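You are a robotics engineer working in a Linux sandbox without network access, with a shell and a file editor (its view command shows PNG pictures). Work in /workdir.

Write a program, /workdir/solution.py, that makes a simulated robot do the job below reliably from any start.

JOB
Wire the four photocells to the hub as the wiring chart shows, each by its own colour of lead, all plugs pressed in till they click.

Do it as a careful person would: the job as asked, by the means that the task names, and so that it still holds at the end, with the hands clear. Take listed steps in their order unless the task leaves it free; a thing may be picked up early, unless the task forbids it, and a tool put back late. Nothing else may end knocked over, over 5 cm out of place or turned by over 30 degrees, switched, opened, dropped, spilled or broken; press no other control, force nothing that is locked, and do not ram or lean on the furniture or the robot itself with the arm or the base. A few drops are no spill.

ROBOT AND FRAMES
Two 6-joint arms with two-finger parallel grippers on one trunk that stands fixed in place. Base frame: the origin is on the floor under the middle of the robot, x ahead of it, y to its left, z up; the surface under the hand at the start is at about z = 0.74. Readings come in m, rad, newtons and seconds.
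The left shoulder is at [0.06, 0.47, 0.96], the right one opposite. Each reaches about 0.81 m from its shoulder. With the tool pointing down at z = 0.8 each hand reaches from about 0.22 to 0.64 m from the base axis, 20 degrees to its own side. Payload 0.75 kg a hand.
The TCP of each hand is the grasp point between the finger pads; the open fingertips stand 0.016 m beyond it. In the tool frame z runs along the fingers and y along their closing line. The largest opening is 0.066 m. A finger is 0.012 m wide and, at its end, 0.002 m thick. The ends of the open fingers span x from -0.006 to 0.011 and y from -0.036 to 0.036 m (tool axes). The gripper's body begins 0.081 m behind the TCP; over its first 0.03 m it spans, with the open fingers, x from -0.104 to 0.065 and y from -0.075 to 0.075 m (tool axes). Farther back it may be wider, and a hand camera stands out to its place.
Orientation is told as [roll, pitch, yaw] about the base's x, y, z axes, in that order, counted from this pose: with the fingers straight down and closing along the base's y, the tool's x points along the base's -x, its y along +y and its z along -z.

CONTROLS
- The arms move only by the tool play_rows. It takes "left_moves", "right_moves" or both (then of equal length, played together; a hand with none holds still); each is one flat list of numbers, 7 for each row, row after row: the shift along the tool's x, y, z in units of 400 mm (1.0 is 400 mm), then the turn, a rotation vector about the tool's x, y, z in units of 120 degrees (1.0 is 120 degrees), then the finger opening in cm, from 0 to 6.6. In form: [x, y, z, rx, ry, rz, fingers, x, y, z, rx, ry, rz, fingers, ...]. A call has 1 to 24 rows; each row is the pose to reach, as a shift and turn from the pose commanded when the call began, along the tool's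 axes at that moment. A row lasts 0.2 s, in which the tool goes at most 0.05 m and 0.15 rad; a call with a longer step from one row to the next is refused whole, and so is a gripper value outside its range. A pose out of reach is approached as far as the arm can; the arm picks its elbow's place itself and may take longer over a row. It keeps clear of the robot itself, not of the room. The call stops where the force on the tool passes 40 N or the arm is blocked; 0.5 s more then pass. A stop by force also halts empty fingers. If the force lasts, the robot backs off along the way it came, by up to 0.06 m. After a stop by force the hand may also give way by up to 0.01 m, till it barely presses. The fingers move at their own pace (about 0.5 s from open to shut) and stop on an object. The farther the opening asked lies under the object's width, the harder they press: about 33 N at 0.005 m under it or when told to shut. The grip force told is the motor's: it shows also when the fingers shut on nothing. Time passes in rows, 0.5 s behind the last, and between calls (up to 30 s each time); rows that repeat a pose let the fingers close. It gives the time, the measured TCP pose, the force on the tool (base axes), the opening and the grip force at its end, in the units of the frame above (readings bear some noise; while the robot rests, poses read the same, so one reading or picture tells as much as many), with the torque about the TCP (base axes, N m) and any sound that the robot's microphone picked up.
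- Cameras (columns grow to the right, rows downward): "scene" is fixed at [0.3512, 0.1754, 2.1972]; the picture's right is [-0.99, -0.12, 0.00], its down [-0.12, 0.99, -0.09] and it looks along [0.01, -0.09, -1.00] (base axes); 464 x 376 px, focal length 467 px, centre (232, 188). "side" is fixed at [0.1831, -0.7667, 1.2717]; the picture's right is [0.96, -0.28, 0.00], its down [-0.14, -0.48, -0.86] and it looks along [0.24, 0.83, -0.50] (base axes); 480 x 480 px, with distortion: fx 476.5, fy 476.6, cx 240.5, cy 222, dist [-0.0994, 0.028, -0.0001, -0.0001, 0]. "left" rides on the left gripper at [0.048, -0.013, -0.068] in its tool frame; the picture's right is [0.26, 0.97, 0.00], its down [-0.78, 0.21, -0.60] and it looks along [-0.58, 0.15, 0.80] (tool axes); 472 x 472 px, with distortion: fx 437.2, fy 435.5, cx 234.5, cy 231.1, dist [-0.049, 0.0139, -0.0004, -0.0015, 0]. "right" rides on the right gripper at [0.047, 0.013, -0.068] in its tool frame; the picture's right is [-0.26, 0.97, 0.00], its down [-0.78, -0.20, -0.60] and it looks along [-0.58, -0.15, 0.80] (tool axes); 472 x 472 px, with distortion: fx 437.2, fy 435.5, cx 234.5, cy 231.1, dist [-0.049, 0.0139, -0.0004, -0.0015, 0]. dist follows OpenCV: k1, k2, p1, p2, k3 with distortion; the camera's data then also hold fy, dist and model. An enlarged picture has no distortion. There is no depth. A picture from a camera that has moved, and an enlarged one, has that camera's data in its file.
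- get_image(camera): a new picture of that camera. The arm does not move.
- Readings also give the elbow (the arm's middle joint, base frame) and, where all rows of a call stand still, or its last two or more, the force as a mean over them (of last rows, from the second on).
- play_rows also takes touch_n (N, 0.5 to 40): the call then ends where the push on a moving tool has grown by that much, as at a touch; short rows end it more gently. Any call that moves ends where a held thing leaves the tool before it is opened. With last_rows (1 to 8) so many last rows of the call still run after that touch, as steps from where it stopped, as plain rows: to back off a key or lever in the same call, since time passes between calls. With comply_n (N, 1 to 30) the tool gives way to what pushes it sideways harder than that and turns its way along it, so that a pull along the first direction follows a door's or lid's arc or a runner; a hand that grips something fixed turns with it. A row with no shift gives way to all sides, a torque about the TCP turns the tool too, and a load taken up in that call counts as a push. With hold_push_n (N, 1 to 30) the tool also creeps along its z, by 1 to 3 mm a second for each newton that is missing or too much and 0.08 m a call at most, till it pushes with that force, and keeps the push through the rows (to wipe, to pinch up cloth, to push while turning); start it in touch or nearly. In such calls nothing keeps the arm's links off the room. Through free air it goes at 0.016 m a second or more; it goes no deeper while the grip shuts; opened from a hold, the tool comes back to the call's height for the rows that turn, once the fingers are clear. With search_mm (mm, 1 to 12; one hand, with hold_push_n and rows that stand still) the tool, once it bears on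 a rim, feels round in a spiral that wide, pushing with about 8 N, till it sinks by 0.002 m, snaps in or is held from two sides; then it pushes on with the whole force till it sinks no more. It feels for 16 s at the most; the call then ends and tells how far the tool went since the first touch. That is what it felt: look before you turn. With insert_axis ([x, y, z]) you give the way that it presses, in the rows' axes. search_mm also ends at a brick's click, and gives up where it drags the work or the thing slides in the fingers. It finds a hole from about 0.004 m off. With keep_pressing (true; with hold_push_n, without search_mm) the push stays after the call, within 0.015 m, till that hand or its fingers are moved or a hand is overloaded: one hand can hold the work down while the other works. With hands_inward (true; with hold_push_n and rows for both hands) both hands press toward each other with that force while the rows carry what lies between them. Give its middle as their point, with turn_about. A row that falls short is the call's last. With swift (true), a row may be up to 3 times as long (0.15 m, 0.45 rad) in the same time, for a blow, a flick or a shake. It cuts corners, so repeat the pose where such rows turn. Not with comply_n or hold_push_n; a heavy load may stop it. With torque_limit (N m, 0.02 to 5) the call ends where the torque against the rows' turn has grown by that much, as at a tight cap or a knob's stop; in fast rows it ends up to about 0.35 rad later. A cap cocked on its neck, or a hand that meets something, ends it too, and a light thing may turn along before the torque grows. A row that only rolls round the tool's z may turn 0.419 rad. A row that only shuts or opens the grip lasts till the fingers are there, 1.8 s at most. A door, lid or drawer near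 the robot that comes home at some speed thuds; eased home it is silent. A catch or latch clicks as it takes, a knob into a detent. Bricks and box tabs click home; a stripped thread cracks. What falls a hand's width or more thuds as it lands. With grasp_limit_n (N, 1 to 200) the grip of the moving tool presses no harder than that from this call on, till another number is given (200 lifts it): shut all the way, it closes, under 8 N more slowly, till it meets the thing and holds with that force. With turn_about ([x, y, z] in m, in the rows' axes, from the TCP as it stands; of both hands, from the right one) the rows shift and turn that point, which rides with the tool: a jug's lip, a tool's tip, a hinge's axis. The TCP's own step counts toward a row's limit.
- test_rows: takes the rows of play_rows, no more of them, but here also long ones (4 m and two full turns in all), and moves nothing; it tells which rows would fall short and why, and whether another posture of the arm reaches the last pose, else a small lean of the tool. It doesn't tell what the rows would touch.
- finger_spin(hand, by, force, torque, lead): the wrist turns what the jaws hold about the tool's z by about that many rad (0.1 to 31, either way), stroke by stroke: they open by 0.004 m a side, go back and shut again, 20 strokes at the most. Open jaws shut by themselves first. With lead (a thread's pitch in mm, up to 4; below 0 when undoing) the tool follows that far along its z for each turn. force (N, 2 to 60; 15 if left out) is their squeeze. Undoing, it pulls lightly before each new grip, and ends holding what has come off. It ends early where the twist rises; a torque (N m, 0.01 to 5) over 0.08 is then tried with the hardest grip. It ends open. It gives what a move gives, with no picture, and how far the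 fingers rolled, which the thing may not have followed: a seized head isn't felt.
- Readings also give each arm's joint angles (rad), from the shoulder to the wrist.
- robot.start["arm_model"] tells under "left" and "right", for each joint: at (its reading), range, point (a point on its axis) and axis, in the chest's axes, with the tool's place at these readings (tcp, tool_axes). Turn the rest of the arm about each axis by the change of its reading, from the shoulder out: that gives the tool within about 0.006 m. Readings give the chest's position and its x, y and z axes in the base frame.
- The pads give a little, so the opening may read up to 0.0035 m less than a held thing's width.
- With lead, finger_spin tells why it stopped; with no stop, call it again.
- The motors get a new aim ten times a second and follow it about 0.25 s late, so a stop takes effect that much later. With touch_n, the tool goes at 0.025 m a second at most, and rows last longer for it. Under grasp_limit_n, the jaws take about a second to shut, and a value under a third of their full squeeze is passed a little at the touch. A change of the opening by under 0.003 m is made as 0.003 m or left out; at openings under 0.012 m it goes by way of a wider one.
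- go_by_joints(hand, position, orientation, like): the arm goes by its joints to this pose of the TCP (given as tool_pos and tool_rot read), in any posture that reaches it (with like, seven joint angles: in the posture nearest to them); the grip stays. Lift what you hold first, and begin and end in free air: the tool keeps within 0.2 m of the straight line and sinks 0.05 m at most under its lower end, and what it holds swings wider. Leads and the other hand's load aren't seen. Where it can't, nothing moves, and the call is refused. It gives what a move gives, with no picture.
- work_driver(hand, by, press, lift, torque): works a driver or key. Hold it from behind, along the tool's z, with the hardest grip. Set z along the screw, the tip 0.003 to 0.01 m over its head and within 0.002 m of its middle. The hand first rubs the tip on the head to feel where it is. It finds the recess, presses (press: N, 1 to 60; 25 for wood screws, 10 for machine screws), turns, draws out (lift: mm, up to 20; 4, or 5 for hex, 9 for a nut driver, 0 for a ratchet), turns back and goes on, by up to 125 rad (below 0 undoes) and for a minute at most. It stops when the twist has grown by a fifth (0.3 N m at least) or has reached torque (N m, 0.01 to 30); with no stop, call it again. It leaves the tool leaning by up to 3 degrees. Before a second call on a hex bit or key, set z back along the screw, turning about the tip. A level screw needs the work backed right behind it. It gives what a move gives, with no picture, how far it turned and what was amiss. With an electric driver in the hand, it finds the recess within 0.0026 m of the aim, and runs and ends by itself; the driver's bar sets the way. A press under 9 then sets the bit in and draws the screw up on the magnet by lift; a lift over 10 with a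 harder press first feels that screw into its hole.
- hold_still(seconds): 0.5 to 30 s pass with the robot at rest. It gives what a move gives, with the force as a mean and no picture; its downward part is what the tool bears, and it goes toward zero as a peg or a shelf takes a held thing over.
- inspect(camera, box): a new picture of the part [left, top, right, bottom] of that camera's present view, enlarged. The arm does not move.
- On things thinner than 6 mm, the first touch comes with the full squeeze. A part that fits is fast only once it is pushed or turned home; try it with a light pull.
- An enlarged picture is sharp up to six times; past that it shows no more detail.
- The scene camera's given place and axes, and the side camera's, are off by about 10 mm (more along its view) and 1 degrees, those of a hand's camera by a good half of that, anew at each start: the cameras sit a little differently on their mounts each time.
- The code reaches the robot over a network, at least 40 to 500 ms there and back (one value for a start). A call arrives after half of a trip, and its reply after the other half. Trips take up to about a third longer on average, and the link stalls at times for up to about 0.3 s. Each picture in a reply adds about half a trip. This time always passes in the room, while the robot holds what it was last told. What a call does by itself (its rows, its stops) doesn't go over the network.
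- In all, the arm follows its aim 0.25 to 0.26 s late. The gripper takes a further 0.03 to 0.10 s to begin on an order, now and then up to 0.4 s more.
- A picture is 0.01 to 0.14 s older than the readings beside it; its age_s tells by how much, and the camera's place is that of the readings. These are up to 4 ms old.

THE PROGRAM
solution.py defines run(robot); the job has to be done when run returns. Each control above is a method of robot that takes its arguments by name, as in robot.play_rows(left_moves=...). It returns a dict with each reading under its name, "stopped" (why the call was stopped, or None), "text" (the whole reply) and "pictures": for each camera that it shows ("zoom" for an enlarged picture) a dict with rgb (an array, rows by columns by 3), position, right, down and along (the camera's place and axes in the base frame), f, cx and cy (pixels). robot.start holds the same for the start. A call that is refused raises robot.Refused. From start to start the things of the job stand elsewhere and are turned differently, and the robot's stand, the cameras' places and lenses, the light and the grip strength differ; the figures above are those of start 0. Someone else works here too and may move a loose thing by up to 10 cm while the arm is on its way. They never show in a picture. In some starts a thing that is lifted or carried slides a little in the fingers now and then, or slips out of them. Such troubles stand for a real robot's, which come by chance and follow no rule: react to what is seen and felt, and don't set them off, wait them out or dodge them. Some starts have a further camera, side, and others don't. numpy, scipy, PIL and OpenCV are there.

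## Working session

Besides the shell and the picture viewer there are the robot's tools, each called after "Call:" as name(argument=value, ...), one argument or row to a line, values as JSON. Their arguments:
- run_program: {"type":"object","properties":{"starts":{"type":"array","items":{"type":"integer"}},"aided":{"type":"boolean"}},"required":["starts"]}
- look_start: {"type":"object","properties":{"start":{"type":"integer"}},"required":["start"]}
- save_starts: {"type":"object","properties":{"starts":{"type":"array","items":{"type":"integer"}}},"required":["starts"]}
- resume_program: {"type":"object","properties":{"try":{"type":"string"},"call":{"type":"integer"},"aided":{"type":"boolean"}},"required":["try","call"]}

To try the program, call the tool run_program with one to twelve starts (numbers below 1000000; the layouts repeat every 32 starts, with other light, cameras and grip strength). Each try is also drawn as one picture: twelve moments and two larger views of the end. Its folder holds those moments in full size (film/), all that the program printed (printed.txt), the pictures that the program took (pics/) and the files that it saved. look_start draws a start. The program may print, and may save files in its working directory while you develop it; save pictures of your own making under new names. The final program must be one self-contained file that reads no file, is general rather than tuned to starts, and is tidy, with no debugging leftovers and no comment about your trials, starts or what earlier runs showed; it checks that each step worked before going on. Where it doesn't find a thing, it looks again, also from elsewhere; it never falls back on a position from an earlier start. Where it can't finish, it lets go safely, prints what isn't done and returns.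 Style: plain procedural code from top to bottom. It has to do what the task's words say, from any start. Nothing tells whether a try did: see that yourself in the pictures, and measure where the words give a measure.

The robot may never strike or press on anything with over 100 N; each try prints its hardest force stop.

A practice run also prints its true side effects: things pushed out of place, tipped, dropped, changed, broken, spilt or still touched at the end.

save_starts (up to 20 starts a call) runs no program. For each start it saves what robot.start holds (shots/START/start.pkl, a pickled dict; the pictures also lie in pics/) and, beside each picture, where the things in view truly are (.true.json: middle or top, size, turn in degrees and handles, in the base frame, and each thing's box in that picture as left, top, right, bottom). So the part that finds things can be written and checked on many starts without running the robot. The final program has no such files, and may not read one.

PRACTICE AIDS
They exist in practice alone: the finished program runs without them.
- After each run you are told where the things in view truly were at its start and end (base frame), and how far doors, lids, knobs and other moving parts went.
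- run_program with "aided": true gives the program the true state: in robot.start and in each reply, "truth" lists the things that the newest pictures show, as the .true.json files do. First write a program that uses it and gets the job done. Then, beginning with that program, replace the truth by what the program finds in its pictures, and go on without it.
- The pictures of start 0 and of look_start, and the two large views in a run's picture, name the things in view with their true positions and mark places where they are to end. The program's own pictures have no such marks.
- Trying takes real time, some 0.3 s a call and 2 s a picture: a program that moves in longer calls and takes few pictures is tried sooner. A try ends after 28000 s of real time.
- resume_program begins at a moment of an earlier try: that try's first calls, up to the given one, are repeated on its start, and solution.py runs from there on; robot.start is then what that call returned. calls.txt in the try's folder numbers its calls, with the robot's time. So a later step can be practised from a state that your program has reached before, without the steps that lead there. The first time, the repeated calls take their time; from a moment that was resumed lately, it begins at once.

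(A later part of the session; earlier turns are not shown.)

```bash
cd /workdir && cat src/30_pictures.py src/40_fingers.py src/45_cameras.py src/50_rig.py src/52_chart.py
```

```text
# ---------------------------------------------------------------- pictures

def as_view(picture, balance=1.0):
    """A picture as a white-balanced pinhole view."""
    rgb, f = picture["rgb"], picture["f"]
    centre = np.array([picture["cx"], picture["cy"]]) - 0.5
    if picture.get("dist") is not None:
        lens = np.array([[f, 0, centre[0]], [0, picture.get("fy", f), centre[1]], [0, 0, 1]])
        ideal = np.array([[f, 0, centre[0]], [0, f, centre[1]], [0, 0, 1]])
        maps = cv2.initUndistortRectifyMap(lens, np.array(picture["dist"], float), None, ideal,
                                           rgb.shape[1::-1], cv2.CV_32FC1)
        rgb = cv2.remap(rgb, *maps, cv2.INTER_CUBIC, borderMode=cv2.BORDER_REPLICATE)
    axes = np.column_stack([picture["right"], picture["down"], picture["along"]])
    return {"rgb": (rgb * balance).astype(np.float32), "f": f, "centre": centre,
            "pose": pose(turn(turn_of(axes)), picture["position"])}


def grey_balance(rgb):
    """Channel gains that make the dull, mid-bright parts of a picture grey."""
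    pixels = rgb.reshape(-1, 3)[::7] + 1.0
    top = pixels.max(1)
    dull = pixels[(top > 60) & (top < 245) & (pixels.min(1) > 0.62 * top)]
    if len(dull) < 100:
        return np.ones(3)
    return 1 / np.median(dull / dull.mean(1, keepdims=True), axis=0)


def project(view, points):
    local = apply(inverse(view["pose"]), points)
    return view["centre"] + view["f"] * local[..., :2] / np.maximum(local[..., 2:], 1e-3)


def rays(view, pixels):
    flat = (np.asarray(pixels, float) - view["centre"]) / view["f"]
    return unit(np.concatenate([flat, np.ones_like(flat[..., :1])], -1)) @ view["pose"][:3, :3].T


def on_level(view, pixels, z):
    eye, d = view["pose"][:3, 3], rays(view, pixels)
    return eye + d * (z - eye[2]) / np.minimum(d[..., 2:], -1e-3)


def in_view(view, pixels, margin=2):
    size = np.array(view["rgb"].shape[1::-1])
    inside = np.all((pixels >= margin) & (pixels <= size - 1 - margin), axis=-1)
    return inside & ~nearest(view["hidden"], pixels) if "hidden" in view else inside


def nearest(image, pixels):
    at = np.clip(pixels + 0.5, 0, np.array(image.shape[1::-1]) - 1).astype(int)
    return image[at[..., 1], at[..., 0]]


def sample(image, pixels):
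    """Bilinear values of a one-channel image at pixels (..., 2)."""
    return ndimage.map_coordinates(image, [pixels[..., 1], pixels[..., 0]], order=1, mode="nearest")


def channel(view, name):
    """How light, dark or strongly of one colour each pixel is."""
    if name not in view:
        r, g, b = cv2.split(cv2.GaussianBlur(view["rgb"], (0, 0), 0.8))
        view.update(zip("rgb", 16 * np.sqrt(np.maximum([r, g, b], 0) + 4)))
        view["light"] = (r + g + b) / 3
        view["dark"] = -view["light"]
        view["top"] = np.maximum(r, np.maximum(g, b))
        view["red"] = r - g - np.abs(g - b)
        view["green"] = g - np.maximum(r, b)
        view["blue"] = np.minimum(b - r, 2.5 * (b - g))
        view["yellow"] = np.minimum(r, g) - b - 0.5 * np.abs(r - g)
        for colour in COLOURS:
            view[colour + " tint"] = 200 * view[colour] / (view["top"] + 25)
    return view[name]


def colour_mask(view, colour):
    return channel(view, colour) > 0.24 * (channel(view, "top") + 25)


# An outline is (points, tangents, channels): points on edges of a model, where
# the named channel is higher on the side to which tangent x line of sight points
# ("any" takes any change across the edge).

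def segment(a, b, count, name):
    t = (np.arange(count)[:, None] + 0.5) / count
    a, b = np.asarray(a, float), np.asarray(b, float)
    return a + t * (b - a), np.tile(unit(b - a), (count, 1)), np.full(count, name, "U12")


def arc(centre, radius, angles, name, sense=1):
    ring = np.column_stack([np.cos(angles), np.sin(angles), 0 * angles])
    return centre + radius * ring, sense * np.cross(UP, ring), np.full(len(angles), name, "U12")


def joined(parts):
    return tuple(np.concatenate(column) for column in zip(*parts))


def edge_pixels(view, T, points, tangents):
    """Pixels of outline points and the normals that point to the higher side."""
    pixels = project(view, apply(T, points))
    along = unit(project(view, apply(T, points + 1e-4 * tangents)) - pixels)
    return pixels, np.column_stack([along[:, 1], -along[:, 0]])


def find_edges(view, pixels, normals, names, reach):
    """Offset along each normal to the best rising edge within reach, and its strength."""
    steps = np.arange(-reach - 2, reach + 2.1, 0.5)
    lines = pixels[:, None] + steps[:, None] * normals[:, None]
    rise = np.zeros(lines.shape[:2])
    for name in set(names):
        slopes = [2 * ndimage.gaussian_filter1d(sample(channel(view, part), lines[names == name]), 2.0, order=1,
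                                                mode="nearest") for part in ("rgb" if name == "any" else [name])]
        rise[names == name] = np.sqrt(np.mean(np.square(slopes), axis=0)) if name == "any" else slopes[0]
    rise, steps = rise[:, 3:-3], steps[4:-4]
    before, middle, after = rise[:, :-2], rise[:, 1:-1], rise[:, 2:]
    peaks = np.where((middle >= before) & (middle > after), middle, 0)
    best = np.arange(len(pixels)), np.argmax(peaks * np.exp(-0.7 * (steps / reach) ** 2), axis=1)
    bend = np.minimum(before[best] - 2 * middle[best] + after[best], -1e-6)
    fine = np.clip(0.25 * (before[best] - after[best]) / bend, -0.5, 0.5)
    return steps[best[1]] + fine, peaks[best]


def fit_outline(view, outline_at, T, slack, reaches, prior=None):
    """Move the pose T till its outline lies on the picture's edges.

    slack is how far each of the six freedoms is expected to lie from prior.
    Returns the pose and the share of the outline in view that found its edge.
    """
    prior = T if prior is None else prior
    slack, share = np.asarray(slack, float), 0.0
    for reach in reaches:
        points, tangents, names = outline_at(T)
        pixels, normals = edge_pixels(view, T, points, tangents)
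        seen = in_view(view, pixels, 3)
        if seen.sum() < 12:
            return T, 0.0
        points, pixels, normals, names = points[seen], pixels[seen], normals[seen], names[seen]
        offsets, strength = find_edges(view, pixels, normals, names, reach)
        trust = np.clip((strength - 0.7) / 2.5, 0, 1)
        slopes = np.column_stack([
            ((project(view, apply(nudged(T, 1e-5 * e), points)) - pixels) * normals).sum(1) / 1e-5
            for e in np.eye(6)])
        away = inverse(prior) @ T
        away = np.r_[away[:3, 3], turn_of(away[:3, :3])]
        step = np.zeros(6)
        for scale in np.geomspace(reach, max(0.6, reach / 5), 6):
            weighted = slopes.T * trust / (1 + ((offsets - slopes @ step) / scale) ** 2) ** 2
            step = np.linalg.solve(weighted @ slopes + np.diag(slack ** -2.0),
                                   weighted @ offsets - away / slack ** 2)
        T = nudged(T, step)
        share = np.mean(trust * (np.abs(offsets - slopes @ step) < 1.5))
    return T, share


def best_shift(view, outline, T, shifts, gap, full=40):
    """Of the shifts of pose T, the one with most contrast across the outline, and that contrast."""
    points, tangents, names = outline
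    _, normals = edge_pixels(view, T, points, tangents)
    pixels = project(view, apply(T, points) + shifts[:, None])
    score = np.zeros(len(shifts))
    for name in set(names):
        at, across, image = pixels[:, names == name], gap * normals[names == name], channel(view, name)
        rise = nearest(image, at + across) - nearest(image, at - across)
        score += (np.tanh(rise / full) * in_view(view, at)).sum(1)
    return shifted(T, shifts[np.argmax(score)]), score.max() / len(points)


# ---------------------------------------------------------------- the fingers

def finger_outline(opening):
    """Edges of both fingertips in the tool frame, as the hand's camera sees them."""
    parts = []
    for s in (1, -1):
        near, far = np.array([0.008, s * opening / 2, 0.016]), np.array([-0.002, s * opening / 2, 0.016])
        outer = near + [0, s * 0.0016, 0]
        for a, b, count in [(outer + 0.03 * np.array([0.2, s * 0.446, -1]), outer, 12),
                            (near - [0.001, 0, 0], far + [0.001, 0, 0], 8),
                            (far, far + 0.035 * np.array([-0.351, s * 0.097, -1]), 12)]:
            parts.append(segment(*((a, b) if s > 0 else (b, a)), count, "dark"))
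    return joined(parts)


def fit_mount(views, nominal, opening):
    """The camera's pose in the tool frame, from pictures of the open fingers, and the fit's share."""
    view = dict(f=views[0]["f"], centre=views[0]["centre"], pose=nominal,
                rgb=np.mean([v["rgb"] for v in views], axis=0))
    outline, span = finger_outline(opening), np.arange(-0.018, 0.0181, 0.0015)
    T, _ = best_shift(view, outline, pose(), grid(span, span, span), 6)
    T, share = fit_outline(view, lambda _: outline, T, [0.02] * 3 + [0.012] * 3, (10, 6, 4, 3))
    return inverse(T) @ nominal, share


def hide_fingers(view, tool, opening):
    """Mark the pixels that the fingers cover."""
    hidden = np.zeros(view["rgb"].shape[:2], np.uint8)
    for s in (1, -1):
        corners = np.array([[0.008, 0, 0.016], [-0.002, 0, 0.016], [0.008, 0.0016, 0.016], [0.019, 0.003, -0.034],
                            [-0.0196, 0.0048, -0.034], [0.018, 0.024, -0.034], [-0.02, 0.06, -0.034]])
        pixels = project(view, apply(tool, (corners + [0, opening / 2, 0]) * [1, s, 1]))
        cv2.fillConvexPoly(hidden, cv2.convexHull(np.clip(pixels, -2e4, 2e4).astype(np.int32)), 1)
    view["hidden"] = cv2.dilate(hidden, np.ones((7, 7), np.uint8)) > 0


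# ---------------------------------------------------------------- taking pictures

def take(camera, box=None):
    if box is None:
        return known.robot.get_image(camera=camera)["pictures"][camera]
    return known.robot.inspect(camera=camera, box=[int(round(b)) for b in box])["pictures"]["zoom"]


def hand_view(hand):
    view = as_view(take(hand), known.balance[hand])
    view["pose"] = tool(hand) @ known.mount[hand]
    hide_fingers(view, tool(hand), width(hand))
    return view


def scene_view(around=None, span=None):
    """The scene camera's view; with around, enlarged so that it spans that many metres there."""
    box = None
    if around is not None:
        whole, size = known.scene, np.array(known.scene["rgb"].shape[1::-1])
        half = min(0.5 * span * whole["f"] / np.linalg.norm(around - whole["pose"][:3, 3]), size.min() / 2)
        middle = np.clip(project(whole, around), half, size - half)
        box = [*(middle - half), *(middle + half)]
    view = as_view(take("scene", box), known.balance["scene"])
    view["pose"] = known.scene_error @ view["pose"]
    return view


# ---------------------------------------------------------------- the rig

# The rig's frame: on its plate under the middle of the row of ports, x toward the photocells.
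PLATE_Z = TABLE_Z + 0.008
PORTS = np.array([[0, (2.5 - k) * 0.038, 0.038] for k in range(6)])
CELLS = np.array([[0.112, (1.5 - k) * 0.074, 0.074] for k in range(4)])
CELL_NAMES = ("LANE", "WIDE", "PUSHER", "OUTFEED")
PORT_NAMES = tuple(f"port {k + 1}" for k in range(6))
SOCKETS = dict(zip(CELL_NAMES + PORT_NAMES, (*CELLS, *PORTS)))
HOLE_RADIUS = 0.00316


def socket_place(name):
    return apply(known.rig, SOCKETS[name])


def rig_outline(eye, with_holes=True):
    """Edges of labels, photocells, hub and socket holes, as seen from eye (in the rig's frame)."""
    parts = []
    for x, y, top in CELLS:
        label = [[0.0662, y - 0.0339, 0], [0.0861, y - 0.0339, 0], [0.0861, y + 0.0339, 0], [0.0662, y + 0.0339, 0]]
        parts += [segment(label[k], label[(k + 1) % 4], 5 if k % 2 else 3, "yellow") for k in range(4)]
        spot = [[0.111, y + 0.011, 0], [0.1013, y + 0.011, 0], [0.1013, y - 0.011, 0], [0.111, y - 0.011, 0]]
        parts += [segment(a, b, 2, "red") for a, b in zip(spot, spot[1:])]
        across = unit(np.cross(UP, [x, y, 0] - eye))
        for s in (1, -1):
            for radius, low, high, name in [(0.00767, top - 0.009, top - 0.002, "dark"), (0.0087, 0.016, 0.026, "red")]:
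                foot = [x, y, 0] + s * radius * across
                parts.append(segment(*[foot + high * UP, foot + low * UP][::s], 2, name))
    if with_holes:
        parts += [arc(socket, HOLE_RADIUS, np.arange(10) * np.pi / 5, "dark") for socket in SOCKETS.values()]
    parts.append(segment([0.0144, -0.12, 0.0263], [0.0144, 0.12, 0.0263], 8, "dark"))
    for s in (1, -1):
        z = 0 if s * eye[1] > 0.1245 else 0.0263
        parts.append(segment(*[[0.012, s * 0.1245, z], [-0.03, s * 0.1245, z]][::s], 4, "dark"))
    return joined(parts)


def rig_outline_for(view, with_holes=True):
    return lambda T: rig_outline(apply(inverse(T), view["pose"][:3, 3]), with_holes)


def rig_from_above(view, guess, reach):
    """The rig's pose within reach of a guess in a view from far above, and the fit's share."""
    pixel = np.linalg.norm(guess[:3, 3] - view["pose"][:3, 3]) / view["f"]
    span, best = np.arange(-reach, reach, 3 * pixel), (None, -1)
    for yaw in np.arange(-0.15, 0.16, 0.03):
        T = guess @ pose(about_z(yaw))
        found = best_shift(view, rig_outline_for(view, False)(T), T, grid(span, span, [0]), 2.5)
        best = max(best, found, key=lambda f: f[1])
    return fit_outline(view, rig_outline_for(view), best[0], [0.01, 0.01, 0.003, 0.003, 0.003, 0.05], (4, 3, 2))


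def rig_from_near(view, guess, wide):
    """The rig's pose in a hand's view, and the fit's share; wide searches far around the guess."""
    span, slack, fits = np.arange(-0.048, 0.049, 0.004), [0.02] * 3 + [0.06] * 3, []
    for yaw in (-0.09, -0.045, 0, 0.045, 0.09) if wide else (0,):
        T = guess @ pose(about_z(yaw))
        if wide:
            T, _ = best_shift(view, rig_outline_for(view, False)(T), T, grid(span, span, span[6:19:3]), 6)
        T, _ = fit_outline(view, rig_outline_for(view, False), T, slack, (12, 10, 8, 6))
        fits.append(fit_outline(view, rig_outline_for(view), T, slack, (5, 4, 3)))
    return max(fits, key=lambda f: f[1])


def note_sighting(hand, view, T):
    """Keep where the rig's edges lie in a hand's view, for calibrate."""
    points, tangents, names = rig_outline_for(view)(T)
    pixels, normals = edge_pixels(view, T, points, tangents)
    offsets, strength = find_edges(view, pixels, normals, names, 3)
    good = in_view(view, pixels, 5) & (strength > 2.5) & (np.abs(offsets) < 2)
    known.sightings.append(dict(hand=hand, tool=read_tool(hand), joints=read_joints(hand), f=view["f"],
                                centre=view["centre"], points=points[good], normals=normals[good],
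                                pixels=(pixels + offsets[:, None] * normals)[good]))


def calibrate():
    """Fit the rig's place, the joints' zero errors and the cameras' mounts to all sightings."""
    spread = np.r_[0.05, 0.05, 0.001, 0.1,
                   np.tile([0.02, 0.01, 0.01, 0.05, 0.05, 0.05] + [0.0007] * 3 + [0.005] * 3, 2)]

    def unpack(x):
        x = x * spread
        arms = dict(zip(SIDE, x[4:].reshape(2, 12)))
        return (nudged(known.rig_guess, [*x[:3], 0, 0, x[3]]), {hand: arms[hand][:6] for hand in SIDE},
                {hand: nudged(known.finger_mount[hand], arms[hand][6:]) for hand in SIDE})

    def misfit(x):
        rig, offsets, mounts = unpack(x)
        errors = [x]
        for seen in known.sightings:
            hand = seen["hand"]
            camera = corrected(hand, seen["tool"], seen["joints"], offsets[hand]) @ mounts[hand]
            pixels = project(dict(seen, pose=camera), apply(rig, seen["points"]))
            errors.append(((pixels - seen["pixels"]) * seen["normals"]).sum(1) / 6)
        return np.concatenate(errors)

    fit = least_squares(misfit, known.calibration)
    known.calibration = fit.x
    known.rig, known.offsets, known.mount = unpack(fit.x)
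    return 6 * np.sqrt(np.mean(fit.fun[len(spread):] ** 2))


# ---------------------------------------------------------------- the chart

# The chart's frame: in the middle of its lower edge, x up the sheet, z out of it.
CHART_LEAN = about_y(np.radians(-60))
CHART_BOX = ([0, -0.21, -0.2], [0.306, 0.21, 0])
DRAWN_CELLS = np.array([[0.228, (1.5 - k) * 0.105, 0] for k in range(4)])
DRAWN_PORTS = np.array([[0.084, (2.5 - k) * 0.0534, 0] for k in range(6)])


def chart_outline():
    """Edges of the circles that stand for photocells and ports, and of the bar that stands for the hub."""
    angles = (np.arange(8) + 0.5) * np.pi / 4
    bar = [[0.0435, -0.1705, 0], [0.098, -0.1705, 0], [0.098, 0.1705, 0], [0.0435, 0.1705, 0]]
    return joined([arc(centre, 0.0115, angles, "red") for centre in DRAWN_CELLS]
                  + [arc(centre, 0.009, angles, "light") for centre in DRAWN_PORTS]
                  + [segment(bar[k], bar[(k + 1) % 4], 12 if k % 2 else 4, "dark") for k in range(4)])


def find_chart(view):
    """The pose of the chart, which stands behind the rig, and the fit's share."""
    outline, foot = chart_outline(), apply(known.rig, [0.22, 0, TABLE_Z - PLATE_Z])
    shifts = grid(np.arange(-0.12, 0.13, 0.008), np.arange(-0.26, 0.261, 0.006), [0])
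    T, _ = max((best_shift(view, outline, pose(about_z(yaw) @ CHART_LEAN, foot), shifts, 4)
                for yaw in np.arange(-0.3, 0.31, 0.05)), key=lambda found: found[1])
    return fit_outline(view, lambda _: outline, T, [0.01] * 3 + [0.03] * 3, (8, 6, 4, 3))


def drawn_colours(view, chart):
    """For each socket whose place on the chart is in view, the colour of the line that ends there, or None."""
    stub, colours = grid(np.linspace(-0.004, 0.004, 5), [-0.0015, 0, 0.0015], [0]), {}
    for name, place in zip(SOCKETS, np.r_[DRAWN_CELLS - [0.02, 0, 0], DRAWN_PORTS + [0.022, 0, 0]]):
        pixels = project(view, apply(chart, place + stub))
        if in_view(view, pixels, 4).all():
            tints = [np.median(sample(channel(view, colour + " tint"), pixels)) for colour in COLOURS]
            colours[name] = COLOURS[np.argmax(tints)] if max(tints) > 35 else None
    return colours


def wiring_from(colours):
    """For each colour its photocell and port, or None if what was read makes no whole wiring."""
    ends = {colour: [[name for name in names if colours.get(name) == colour] for names in (CELL_NAMES, PORT_NAMES)]
            for colour in COLOURS}
    if all(len(cells) == len(ports) == 1 for cells, ports in ends.values()):
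        return {colour: (cells[0], ports[0]) for colour, (cells, ports) in ends.items()}
    return None
```

```bash
cd /workdir && cat src/55_plugs.py src/60_survey.py src/65_room.py
```

```text
# ---------------------------------------------------------------- seeing plugs

# A plug's frame: in the middle of its body, z toward the pin.
PLUG_RADIUS, PLUG_FACE, PLUG_TIP = 0.00628, 0.015, 0.025
LYING_Z, CORD_Z = TABLE_Z + PLUG_RADIUS, TABLE_Z + 0.0025
NECK = 0.055  # how far behind a plug's middle its cord is held
WORKTOP = ([0.15, -0.75, 0], [0.75, 0.75, 1])

# Spots (along, across) that show the lead's colour, and spots around the plug that don't.
ON_PLUG = np.r_[grid([-0.012, -0.007, -0.002, 0.003], [-0.0045, 0, 0.0045]), grid([-0.017, -0.021, -0.025], [0])]
OFF_PLUG = np.r_[grid([-0.011, -0.003, 0.005, 0.013], [-0.0085, 0.0085]), grid([-0.02, -0.024], [-0.006, 0.006]),
                 grid([0.0205], [-0.003, 0, 0.003]), grid([0.026], [0])]
RIBBED = grid([0.008, 0.012], [-0.004, -0.002, 0, 0.002, 0.004])
ON_CORD = grid(np.arange(-0.01, 0.0101, 0.002), [0])
BESIDE_CORD = grid(np.arange(-0.009, 0.0091, 0.003), np.outer([1, -1], [0.006, 0.009, 0.012, 0.015]).ravel())
FAINT = 0.14  # a thin cord shows less colour than a plug


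def plug_outline(eye, colour):
    """Edges of a plug's body and boot, as seen from eye (in the plug's frame)."""
    parts, facing = [], np.arctan2(eye[1], eye[0])
    for r0, z0, r1, z1, count in ((PLUG_RADIUS, -0.013, PLUG_RADIUS, 0.0037, 8), (0.003, -0.024, 0.0036, -0.019, 3)):
        for s in (1, -1):
            out = about_z(facing + s * np.arccos(min(1, r0 / np.hypot(*eye[:2]))))[:, 0]
            parts.append(segment(*[r0 * out + z0 * UP, r1 * out + z1 * UP][::s], count, colour))
    for z, radius, s in ((PLUG_FACE, 0.00606, 1), (-0.0145, 0.0059, -1)):
        beyond = s * (eye[2] - z) > 0
        angles = facing + np.pi * beyond + np.radians([-64, -55, -46, 46, 55, 64])
        parts.append(arc(z * UP, radius, angles, colour, s if beyond else -s))
    parts.append(arc(0.00475 * UP, PLUG_RADIUS, facing + np.radians(np.linspace(-55, 55, 10)), colour, -1))
    return joined(parts)


def colour_share(view, colour, strong=0.3):
    """From 0 to 1, how surely each pixel has the colour."""
    return np.clip(channel(view, colour) / (strong * (channel(view, "top") + 25)) - 0.25, 0, 1)


def values_at(view, image, centres, axes, spots, unseen):
    """An image's values at spots (along, across) around each of some centres with their axes."""
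    across = unit(np.cross(axes, centres - view["pose"][:3, 3]))
    pixels = project(view, centres[:, None] + spots[:, :1] * axes[:, None] + spots[:, 1:] * across[:, None])
    return np.where(in_view(view, pixels, 0), nearest(image, pixels), unseen)


def likeliest_plug(view, colour, centres, axes):
    """Of all these centres with all these axes, the pose that looks most like a plug, and its score (to 1)."""
    share = colour_share(view, colour)
    centres, axes = np.repeat(centres, len(axes), 0), np.tile(axes, (len(centres), 1))
    on, off, ribbed = [values_at(view, share, centres, axes, spots, unseen).mean(1)
                       for spots, unseen in ((ON_PLUG, 0.3), (OFF_PLUG, 0.1), (RIBBED, 0.3))]
    score = on - off - 0.5 * np.maximum(0, 0.3 - ribbed)
    best = np.argmax(score)
    return frame_along(axes[best], centres[best]), score[best]


def fit_plug(view, colour, T, shift=0.01, tilt=0.3):
    """A plug's exact pose in a near view, and the fit's share."""
    return fit_outline(view, lambda P: plug_outline(apply(inverse(P), view["pose"][:3, 3]), colour), T,
                       [shift] * 3 + [tilt, tilt, 0.001], (9, 6, 4, 3, 3))


def level_directions(count):
    angles = np.arange(count) * 2 * np.pi / count
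    return np.column_stack([np.cos(angles), np.sin(angles), 0 * angles])


def thick_spots(view, colour, distance):
    """Pixels in the middle of coloured patches that are thicker than a cord."""
    depth = cv2.distanceTransform(colour_mask(view, colour).astype(np.uint8), cv2.DIST_L2, 5)
    patches, count = ndimage.label(depth > 0.0036 * view["f"] / distance)
    return [np.array(spot[::-1]) for spot in ndimage.center_of_mass(depth, patches, range(1, count + 1))]


def lying_plugs(view, colour):
    """Poses of the plugs of one colour that lie in a view, as if on the table."""
    eye, span, found = view["pose"][:3, 3], np.arange(-0.012, 0.0121, 0.0015), []
    distance = np.linalg.norm(on_level(view, view["centre"], LYING_Z) - eye)
    places = [on_level(view, spot, LYING_Z) for spot in thick_spots(view, colour, distance)]
    fits = [likeliest_plug(view, colour, place + grid(span, span, [0]), level_directions(36))
            for place in places if np.linalg.norm(place - eye) < 2 * distance]
    for T, score in sorted(fits, key=lambda fit: -fit[1]):
        if score > 0.62 and all(np.linalg.norm(T[:3, 3] - better[:3, 3]) > 0.025 for better in found):
            found.append(T)
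    return found


def hanging_plug(view, colour, guess, reach):
    """The pose of the plug that hangs within reach of a guessed pose, or None."""
    eye, span, best = view["pose"][:3, 3], np.arange(-0.006, 0.0061, 0.002), (None, 0.45)
    distance = np.linalg.norm(guess[:3, 3] - eye)
    for spot in thick_spots(view, colour, distance + reach):
        ray = rays(view, spot)
        places = eye + np.linspace(max(0.05, distance - reach), distance + reach, 15)[:, None] * ray
        places = places[np.linalg.norm(places - guess[:3, 3], axis=1) < reach + 0.006]
        if len(places):
            centres = (places[:, None] + grid(span, 2 * span, [0]) @ view["pose"][:3, :3].T).reshape(-1, 3)
            axes = np.array([turn(lean * ray) @ -UP for lean in np.arange(-2, 2.01, 0.2)])
            best = max(best, likeliest_plug(view, colour, centres, axes), key=lambda found: found[1])
    if best[0] is None:
        return None
    centre, axis = best[0][:3, 3], best[0][:3, 2]
    across = unit(np.cross(axis, centre - eye))
    starts = [frame_along(turn(tilt * across) @ axis, eye + farther * (centre + ahead * axis - eye))
              for tilt in (0, -0.3, 0.3, -0.6, 0.6) for farther in (1, 0.91, 1.09) for ahead in (0, 0.004)]
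    T, share = max((fit_plug(view, colour, start) for start in [guess, *starts]),
                   key=lambda fit: fit[1] - 0.1 * angle_between(fit[0][:3, 2], guess[:3, 2]))
    log("hanging", T[:3, 3], T[:3, 2], best[1], share)  #D
    return T if share > 0.55 and T[2, 2] < 0.5 else None


def lying_cords(view, colour):
    """Frames (z along the cord) of places where a cord of one colour lies with no other cord or plug beside it."""
    share = colour_share(view, colour, FAINT)
    depth = cv2.GaussianBlur(cv2.distanceTransform((share > 0.6).astype(np.uint8), cv2.DIST_L2, 5), (0, 0), 1)
    ridge = np.argwhere((depth > 0.4) & (depth >= ndimage.maximum_filter(depth, 3) - 0.15))[:, ::-1]
    places = on_level(view, ridge, CORD_Z)
    places = places[np.unique(np.round(places / 0.004), axis=0, return_index=True)[1]]
    places = places[np.all((places > WORKTOP[0]) & (places < WORKTOP[1]), axis=1)]
    if not len(places):
        return []
    directions = level_directions(48)[:24]
    on = np.array([values_at(view, share, places, np.tile(d, (len(places), 1)), ON_CORD, 0).mean(1)
                   for d in directions])
    doubled = np.exp(2j * np.arange(24) * np.pi / 24) @ on ** 4
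    axes = np.column_stack([np.cos(np.angle(doubled) / 2), np.sin(np.angle(doubled) / 2), np.zeros(len(places))])
    any_lead = np.max([colour_share(view, name, FAINT if name != colour else 0.2) for name in COLOURS], axis=0)
    alone = values_at(view, any_lead, places, axes, BESIDE_CORD, 0).max(1) < 0.5
    return [frame_along(axis, place) for axis, place, good in zip(axes, places, alone & (on.max(0) > 0.6)) if good]


def neck_of(view, colour, plug, cords):
    """Of these places on a cord, the one that lies a neck's length behind a plug (z toward it), or None."""
    share, boot = colour_share(view, colour, FAINT), apply(plug, -0.026 * UP)
    for T in sorted(cords, key=lambda T: np.linalg.norm(T[:3, 3] - apply(plug, -NECK * UP))):
        if np.linalg.norm(T[:3, 3] - apply(plug, -NECK * UP)) < 0.018:
            between = values_at(view, share, np.linspace(boot, T[:3, 3], 12), np.tile(plug[:3, 2], (12, 1)),
                                grid([0], [-0.002, 0, 0.002]), 0)
            if between.max(1).min() > 0.3:
                return frame_along(np.sign(T[:3, 2] @ plug[:3, 2]) * T[:3, 2], T[:3, 3])
    return None


def close_outline(eye, colour, with_pin):
    """Edges of a plug that show beside the fingers that hold it, as seen from eye (in the plug's frame)."""
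    parts, facing, tint = [], np.arctan2(eye[1], eye[0]), colour + " tint"
    sides = [(0.0066, 0.0065, 0.0066, 0.0125, 5, "any"), (0.0062, -0.0135, 0.0062, -0.009, 3, tint),
             (0.0029, -0.024, 0.00362, -0.018, 5, tint)]
    ends = [(PLUG_FACE, 0.0058, 1, np.linspace(-55, 55, 12), tint),
            (-0.01475, 0.0059, -1, [-66, -58, -50, 50, 58, 66], tint)]
    if with_pin:
        sides.append((0.0028, 0.0175, 0.0028, 0.022, 6, "any"))
        ends.append((0.0247, 0.0012, 1, [-30, 0, 30], "any"))
    for r0, z0, r1, z1, count, name in sides:
        for s in (1, -1):
            out = about_z(facing + s * np.arccos(min(1, r0 / np.hypot(*eye[:2]))))[:, 0]
            parts.append(segment(*[r0 * out + z0 * UP, r1 * out + z1 * UP][::s], count, name))
    for z, radius, s, angles, name in ends:
        beyond = s * (eye[2] - z) > 0
        parts.append(arc(z * UP, radius, facing + np.pi * beyond + np.radians(angles), name, s if beyond else -s))
    parts.append(arc(0.00452 * UP, 0.0066, facing + np.radians(np.linspace(-55, 55, 14)), tint, -1))
    return joined(parts)


def fit_held_plug(view, colour, guess, free):
    """The pose of a plug that lies between the fingers near a guess, and the fit's share.

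    A plug that isn't free has its pin in a socket, and has at most slid along itself.
    """
    def outline_at(T):
        return close_outline(apply(inverse(T), view["pose"][:3, 3]), colour, free)

    found = []
    steps = grid(np.arange(-0.014, 0.0141, 0.0005), np.arange(-3, 4) * 0.003 if free else [0], [-0.0008, 0, 0.0008])
    for tilt in np.radians(np.arange(-32, 33, 8) if free else [-8, 0, 8]):
        T = pose(about_y(tilt) @ guess[:3, :3], guess[:3, 3])
        outline = outline_at(T)
        shifts = steps @ np.array([T[:3, 2], np.cross([0, 1, 0], T[:3, 2]), [0, 1, 0]])
        found.append(best_shift(view, [part[outline[2] != "any"] for part in outline], T, shifts, 5, 60))
    slack = [0.004 if free else 0.0003] * 2 + [0.004, 0.1, 0.1, 0.001]
    fits = [fit_outline(view, outline_at, T, slack, reaches) for T, _ in sorted(found, key=lambda f: -f[1])[:3]
            for reaches in ((8, 6, 5, 4), (5, 4, 4))]
    return max(fits, key=lambda fit: fit[1])


def held_plug(hand, colour, free=True):
    """Look at the plug between the fingers. Returns its pose in the tool frame."""
    guess = known.held[hand]
    middle = np.clip(project(dict(known.lens[hand], pose=known.mount[hand]), apply(guess, 0.003 * UP)), 155, 316)
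    TAG[0] = "held " + colour  #D
    view = as_view(take(hand, [*(middle - 155), *(middle + 155)]), known.balance[hand])
    TAG[0] = ""  #D
    view["pose"] = known.mount[hand]
    T, share = fit_held_plug(view, colour, guess, free)
    log("held", 1e3 * T[:3, 3], T[:3, 2], "tip moved", 1e3 * (apply(T, PLUG_TIP * UP) - apply(guess, PLUG_TIP * UP)), share)  #D
    if share < 0.45:
        known.grip[hand] = "cord"
        raise Trouble(f"the {colour} plug does not show between the fingers")
    known.held[hand] = T
    return T


# ---------------------------------------------------------------- getting to know the bench

OPEN, EMPTY = 0.066, 0.0003  # the widest opening, and the most that fingers read when shut on nothing


def park_pose(hand):
    return pose(aim(0, np.pi / 2), [0.27, 0.57 * SIDE[hand], 1.0])


def begin(robot):
    known.robot, known.last = robot, robot.start
    known.opening = {hand: OPEN for hand in SIDE}
    known.offsets = {hand: np.zeros(6) for hand in SIDE}
    known.wound = {hand: np.zeros(6) for hand in SIDE}
    known.balance = {name: grey_balance(picture["rgb"]) for name, picture in robot.start["pictures"].items()}
    known.finger_mount, known.sightings, known.calibration = {}, [], np.zeros(28)
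    known.lens = {name: as_view(picture) for name, picture in robot.start["pictures"].items()}
    known.scene_error, known.chart, known.seated, known.sounds = pose(), None, {}, Counter()
    known.grip, known.held = {hand: None for hand in SIDE}, {}
    known.tried, known.failures = {colour: [] for colour in COLOURS}, Counter()


def find_mounts():
    """Park the hands, and find each hand's camera from how it sees the open fingers on the way."""
    views = {hand: [as_view(known.robot.start["pictures"][hand])] for hand in SIDE}
    nominal = {hand: inverse(read_tool(hand)) @ views[hand][0]["pose"] for hand in SIDE}
    for shift in ([0.1, 0, 0], [0.05, 0, -0.08], [0, 0, 0]):
        glide({hand: shifted(park_pose(hand), shift) for hand in SIDE})
        for hand in SIDE:
            views[hand].append(as_view(take(hand)))
    for hand in SIDE:
        known.finger_mount[hand], share = fit_mount(views[hand], nominal[hand], width(hand))
        if share < 0.5:
            raise Trouble(f"the {hand} camera does not show its fingers")
    known.mount = dict(known.finger_mount)


def find_rig():
    """Find roughly where the rig stands, with the scene camera or else with a hand's."""
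    middle = np.array([0.37, 0, PLATE_Z])
    for camera in ("scene", *SIDE):
        if camera == "scene":
            view = scene_view(middle + [0.05, 0, 0], 0.75)
        else:
            move(camera, pose(aim(-0.3 * SIDE[camera], 1.75), [0.26, 0.1 * SIDE[camera], 1.1]))
            view = hand_view(camera)
            move(camera, park_pose(camera))
        rig, share = rig_from_above(view, pose(p=middle), 0.25)
        log("rig", camera, rig[:3, 3], share)  #D
        if share > 0.3:
            known.rig = known.rig_guess = pose(about_z(turn_of(rig[:3, :3])[2]), [*rig[:2, 3], PLATE_Z])
            return
    raise Trouble("the rig is not in view")


def align_scene():
    """Correct the scene camera's pose by where it shows the rig."""
    view = scene_view(apply(known.rig, [0.05, 0, 0]), 0.45)
    rig, _ = rig_from_above(view, known.rig, 0.07)
    rig, share = fit_outline(view, rig_outline_for(view), rig, [0.01, 0.01, 0.02, 0.01, 0.01, 0.05], (3, 2, 2))
    log("scene", rig[:3, 3] - known.rig[:3, 3], share)  #D
    if share > 0.4:
        known.scene_error = known.rig @ inverse(rig)
        known.scene["pose"] = known.scene_error @ known.scene["pose"]


def sight_rig(hand, wide=False):
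    """Look at the rig with a hand's camera and improve the calibration. Tells whether it was seen."""
    view = hand_view(hand)
    T, share = rig_from_near(view, known.rig, wide)
    if share < 0.5:
        return False
    note_sighting(hand, view, T)
    calibrate()
    return True


def survey_rig(hand):
    """Look at the rig from several postures, which shows the errors of the arm's readings."""
    seen = 0
    for heading, dip, back, up in ((0.3, 1.57, 0.15, 0.22), (0.9, 1.57, 0.08, 0.19), (1.2, 0.9, 0.2, 0.15),
                                   (0.8, 1.1, 0.16, 0.15), (0.2, 0.9, 0.15, 0.14), (0.1, 1.2, 0.1, 0.2)):
        heading *= -SIDE[hand]
        T = pose(aim(heading, dip), apply(known.rig, [0.05, 0, up]) - about_z(heading) @ [back, 0, 0])
        glide({hand: T})
        rest()
        seen += sight_rig(hand, wide=seen < 2)
    glide({hand: park_pose(hand)})
    if seen < 3:
        raise Trouble(f"the {hand} camera does not find the rig")


def survey():
    find_mounts()
    picture = take("scene")
    known.balance["scene"] = grey_balance(picture["rgb"])
    known.scene = as_view(picture, known.balance["scene"])
    find_rig()
    for hand in SIDE:
        survey_rig(hand)
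    align_scene()


def read_chart():
    """Look at the chart till its whole wiring is read. Returns, for each colour, its photocell and port."""
    colours = {}
    for hand, sideways in [(hand, y) for y in (0, 0.12, -0.12, 0.24, -0.24) for hand in SIDE]:
        middle = apply(known.rig, [0.3, 0, 0]) if known.chart is None else apply(known.chart, [0.15, 0, 0])
        place = apply(known.rig, [-0.1, 0, 0.15]) + [0, 0.3 * (middle[1] - known.rig[1, 3]), 0]
        heading = np.arctan2(middle[1] + sideways - place[1], middle[0] - place[0])
        move(hand, pose(aim(heading - 0.15 * SIDE[hand], 0.95), place))
        view = hand_view(hand)
        chart, share = find_chart(view)
        move(hand, park_pose(hand))
        if share > 0.6:
            known.chart = chart
            colours.update(drawn_colours(view, chart))
        if wiring_from(colours):
            return wiring_from(colours)
    raise Trouble("the chart can't be read")


# ---------------------------------------------------------------- room for the hand

def box_points(low, high, spacing=0.012):
    return grid(*[np.linspace(a, b, int((b - a) / spacing) + 2) for a, b in zip(low, high)])


# The gripper without its fingers, in the tool frame: rail, motor and wrist, bracket.
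GRIPPER = np.r_[box_points([-0.026, -0.075, -0.111], [0.026, 0.075, -0.081]),
                box_points([-0.03, -0.035, -0.22], [0.03, 0.035, -0.111], 0.025),
                box_points([-0.1045, -0.021, -0.115], [-0.03, 0.021, -0.0957], 0.015)]
BRACKET = np.array([-0.1045, 0, -0.0957])
CAMERA_BODY = box_points([-0.012, -0.012, -0.022], [0.012, 0.012, 0])

# Hub, photocells with their rail, and plate, as boxes in the rig's frame.
RIG_BOXES = [([-0.034, -0.125, 0], [0.015, 0.125, 0.027]), ([-0.008, -0.103, 0], [0.008, 0.103, 0.038]),
             ([0.098, -0.15, 0], [0.158, 0.15, 0.05]), ([-0.048, -0.154, -0.008], [0.16, 0.154, 0])] + [
    ([x - 0.009, y - 0.009, 0], [x + 0.009, y + 0.009, z]) for x, y, z in CELLS]
PLATFORM = ([-0.5, -0.7, 0.77], [0.187, 0.7, 0.832])


def hand_points(hand, opening):
    """Points all over a hand, in the tool frame."""
    fingers = [[x, s * (opening / 2 + 0.002 + 0.446 * min(back, 0.05) * out), 0.016 - back]
               for back in np.arange(0, 0.09, 0.01) for s in (1, -1) for out in (0, 1)
               for x in (-0.002 - 0.351 * back, 0.008 + 0.2 * back)]
    return np.r_[GRIPPER, apply(known.mount[hand], CAMERA_BODY), fingers]


def box_distance(points, low, high):
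    beyond = np.maximum(low - points, points - high)
    return np.min(np.linalg.norm(np.maximum(beyond, 0), axis=-1) + np.minimum(beyond.max(-1), 0))


def clearance_from_rig(points, plugged=()):
    boxes = RIG_BOXES + [(SOCKETS[name] - [0.006, 0.006, 0], SOCKETS[name] + [0.006, 0.006, 0.048]) for name in plugged]
    on_rig = apply(inverse(known.rig), points)
    return min(box_distance(on_rig, *box) for box in boxes)


def clearance(points, plugged=()):
    """The least distance of points from the rig, the plugs in it, the chart and the robot's platform."""
    gaps = [clearance_from_rig(points, plugged), box_distance(points, *PLATFORM)]
    if known.chart is not None:
        gaps.append(box_distance(apply(inverse(known.chart), points), *CHART_BOX))
    return min(gaps)


def over_rig(hand):
    """Whether a hand's fingers are over the rig or close beside it."""
    return clearance_from_rig(tool(hand)[None, :3, 3] * [1, 1, 0] + PLATE_Z * UP) < 0.08


def hands_gap(poses):
    """The least distance between the two hands at these poses."""
    left, right = [apply(poses[hand], hand_points(hand, known.opening[hand])) for hand in SIDE]
    return KDTree(left).query(right)[0].min()


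def ease(hand, T, opening, plugged=()):
    """How well a pose suits the arm and the room: below 0 it won't do, 1 is ample."""
    margin = -strain(hand, T) / 0.35
    if margin < 0:
        return margin
    return min(margin, 1, (clearance(apply(T, hand_points(hand, opening)), plugged) - 0.003) / 0.012)


# ---------------------------------------------------------------- poses for taking and plugging

FINGERTIPS = np.array([[-0.002, 0, 0.016], [0.008, 0, 0.016]])
HANDOVER = np.array([0.32, 0, 0.975])

# A lead is held by a plug, by its neck (the cord just behind a plug) or anywhere on its cord.
# For each: how far behind the plug's middle, how far past it the fingertips reach, and the fingers' lean.
GRIPS = {"plug": (0.004, 0.008, np.radians(38.5)), "neck": (NECK, 0.012, np.radians(15))}
# The leans that may be used on the table, the best first.
LEANS = {"plug": np.radians([34, 28]), "neck": np.radians([15, 0, 30]), "cord": np.radians([15, 0, 30])}


def grasp_pose(place, axis, R, depth):
    """The tool pose with axes R in which the fingertips reach that deep past a place on a plug or cord."""
    inward = unit(R[:, 2] - (R[:, 2] @ axis) * axis)
    corner = max(FINGERTIPS @ R.T, key=lambda c: c @ inward)
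    return pose(R, place + depth * inward - corner)


def lying_grasp(place, grip, lean):
    """The tool pose for a plug or cord on the table, with the camera on the side to which its z points."""
    axis = place[:3, 2]
    R = aim(np.arctan2(-axis[1], -axis[0]), np.pi / 2 + lean)
    behind = GRIPS["plug"][0] if grip == "plug" else 0
    return grasp_pose(place[:3, 3] - behind * axis, axis, R, place[2, 3] - TABLE_Z)


def hanging_grasp(plug, heading, grip):
    """The tool pose for a plug with its pin more or less down, or for its neck."""
    behind, depth, lean = GRIPS[grip]
    axis = plug[:3, 2] if grip == "plug" else unit(plug[:3, 2] - 0.3 * UP)
    R = swing(-UP, axis) @ aim(heading, lean)
    R = R @ about_y(min(0, np.radians(56) + np.arcsin(R[2, 2])))
    if -np.arcsin(R[2, 2]) > np.radians(41):  # the bracket would meet the cord: let it pass beside it
        forward, left, _ = about_z(np.arctan2(R[1, 2], R[0, 2])).T
        aside = R @ BRACKET @ left
        R = turn(-np.copysign(max(0, 0.038 - abs(aside)), aside) / 0.14 * forward) @ R
    return grasp_pose(plug[:3, 3] - behind * axis, axis, R, depth)


USUAL_HOLD = inverse(hanging_grasp(frame_along(-UP), 0, "plug")) @ frame_along(-UP)


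def upright_pose(held, tip, heading):
    """The tool pose in which the held plug points down with its tip at a place."""
    R = aim(heading, np.pi / 2 - np.arctan2(held[0, 2], held[2, 2]))
    R = swing(R @ held[:3, 2], -UP) @ R
    return pose(R, tip - R @ apply(held, PLUG_TIP * UP))


def best_heading(hand, rate, inward=0.6):
    """The heading that rates best, with a liking for one turned that far inward, and its rating."""
    rated = [(heading, rate(heading)) for heading in np.radians(np.arange(-110, 111, 5))]
    return max(rated, key=lambda r: r[1] - 0.2 * abs(r[0] + inward * SIDE[hand]))


def plug_in_heading(hand, socket, held, plugged):
    """The best heading for pressing a held plug into a socket, with the camera clear of cords, and its rating."""
    def rate(heading):
        home = upright_pose(held, socket_place(socket) - 0.01 * UP, heading)
        camera = apply(home, line_of_sight[0])
        return min(ease(hand, home, 0.024, plugged), -strain(hand, shifted(home, 0.1 * UP)) / 0.25,
                   clearance(apply(home, line_of_sight), plugged) / 0.012,
                   (joints_for(hand, home)[2] - 0.8) / 0.6,  # a stretched arm presses askew
                   *[0.3 + 7 * np.hypot(*(camera - socket_place(name))[:2]) for name in plugged])

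    line_of_sight = np.linspace(known.mount[hand][:3, 3], apply(held, -0.01 * UP), 12)[:-3]
    return best_heading(hand, rate)


def carrying_pose(hand, place):
    """The tool pose in which a hand holds a lead out at a place for the other hand."""
    def at(heading):
        return pose(aim(heading, GRIPS["neck"][2]), place)

    bearing = abs(np.arctan2(*(place - shoulder(hand))[1::-1]))
    return at(best_heading(hand, lambda h: min(1, -strain(hand, at(h)) / 0.35), max(1.2, bearing + 0.35))[0])


def escort_pose(hand, plugging, lean):
    """The pose for the hand that holds one end while the other hand, at a pose, holds the other end's plug.

    It keeps ahead of that hand, lean off the vertical, so that the cord can't catch behind the gripper.
    """
    plug, heading = apply(plugging, known.held[other(hand)][:3, 3]), np.arctan2(*plugging[1::-1, 2])
    poses = {aside: carrying_pose(hand, plug + 0.28 * about_z(heading + aside * SIDE[hand]) @ about_y(lean) @ UP)
             for aside in np.radians([0, 20, 40, 60, 80])}
    wish = np.clip(np.radians(60) + heading * -SIDE[hand], 0.3, 1.0)
    return poses[max(poses, key=lambda aside: min(0.6, ease(hand, poses[aside], 0)) - 0.3 * abs(aside - wish))]
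```

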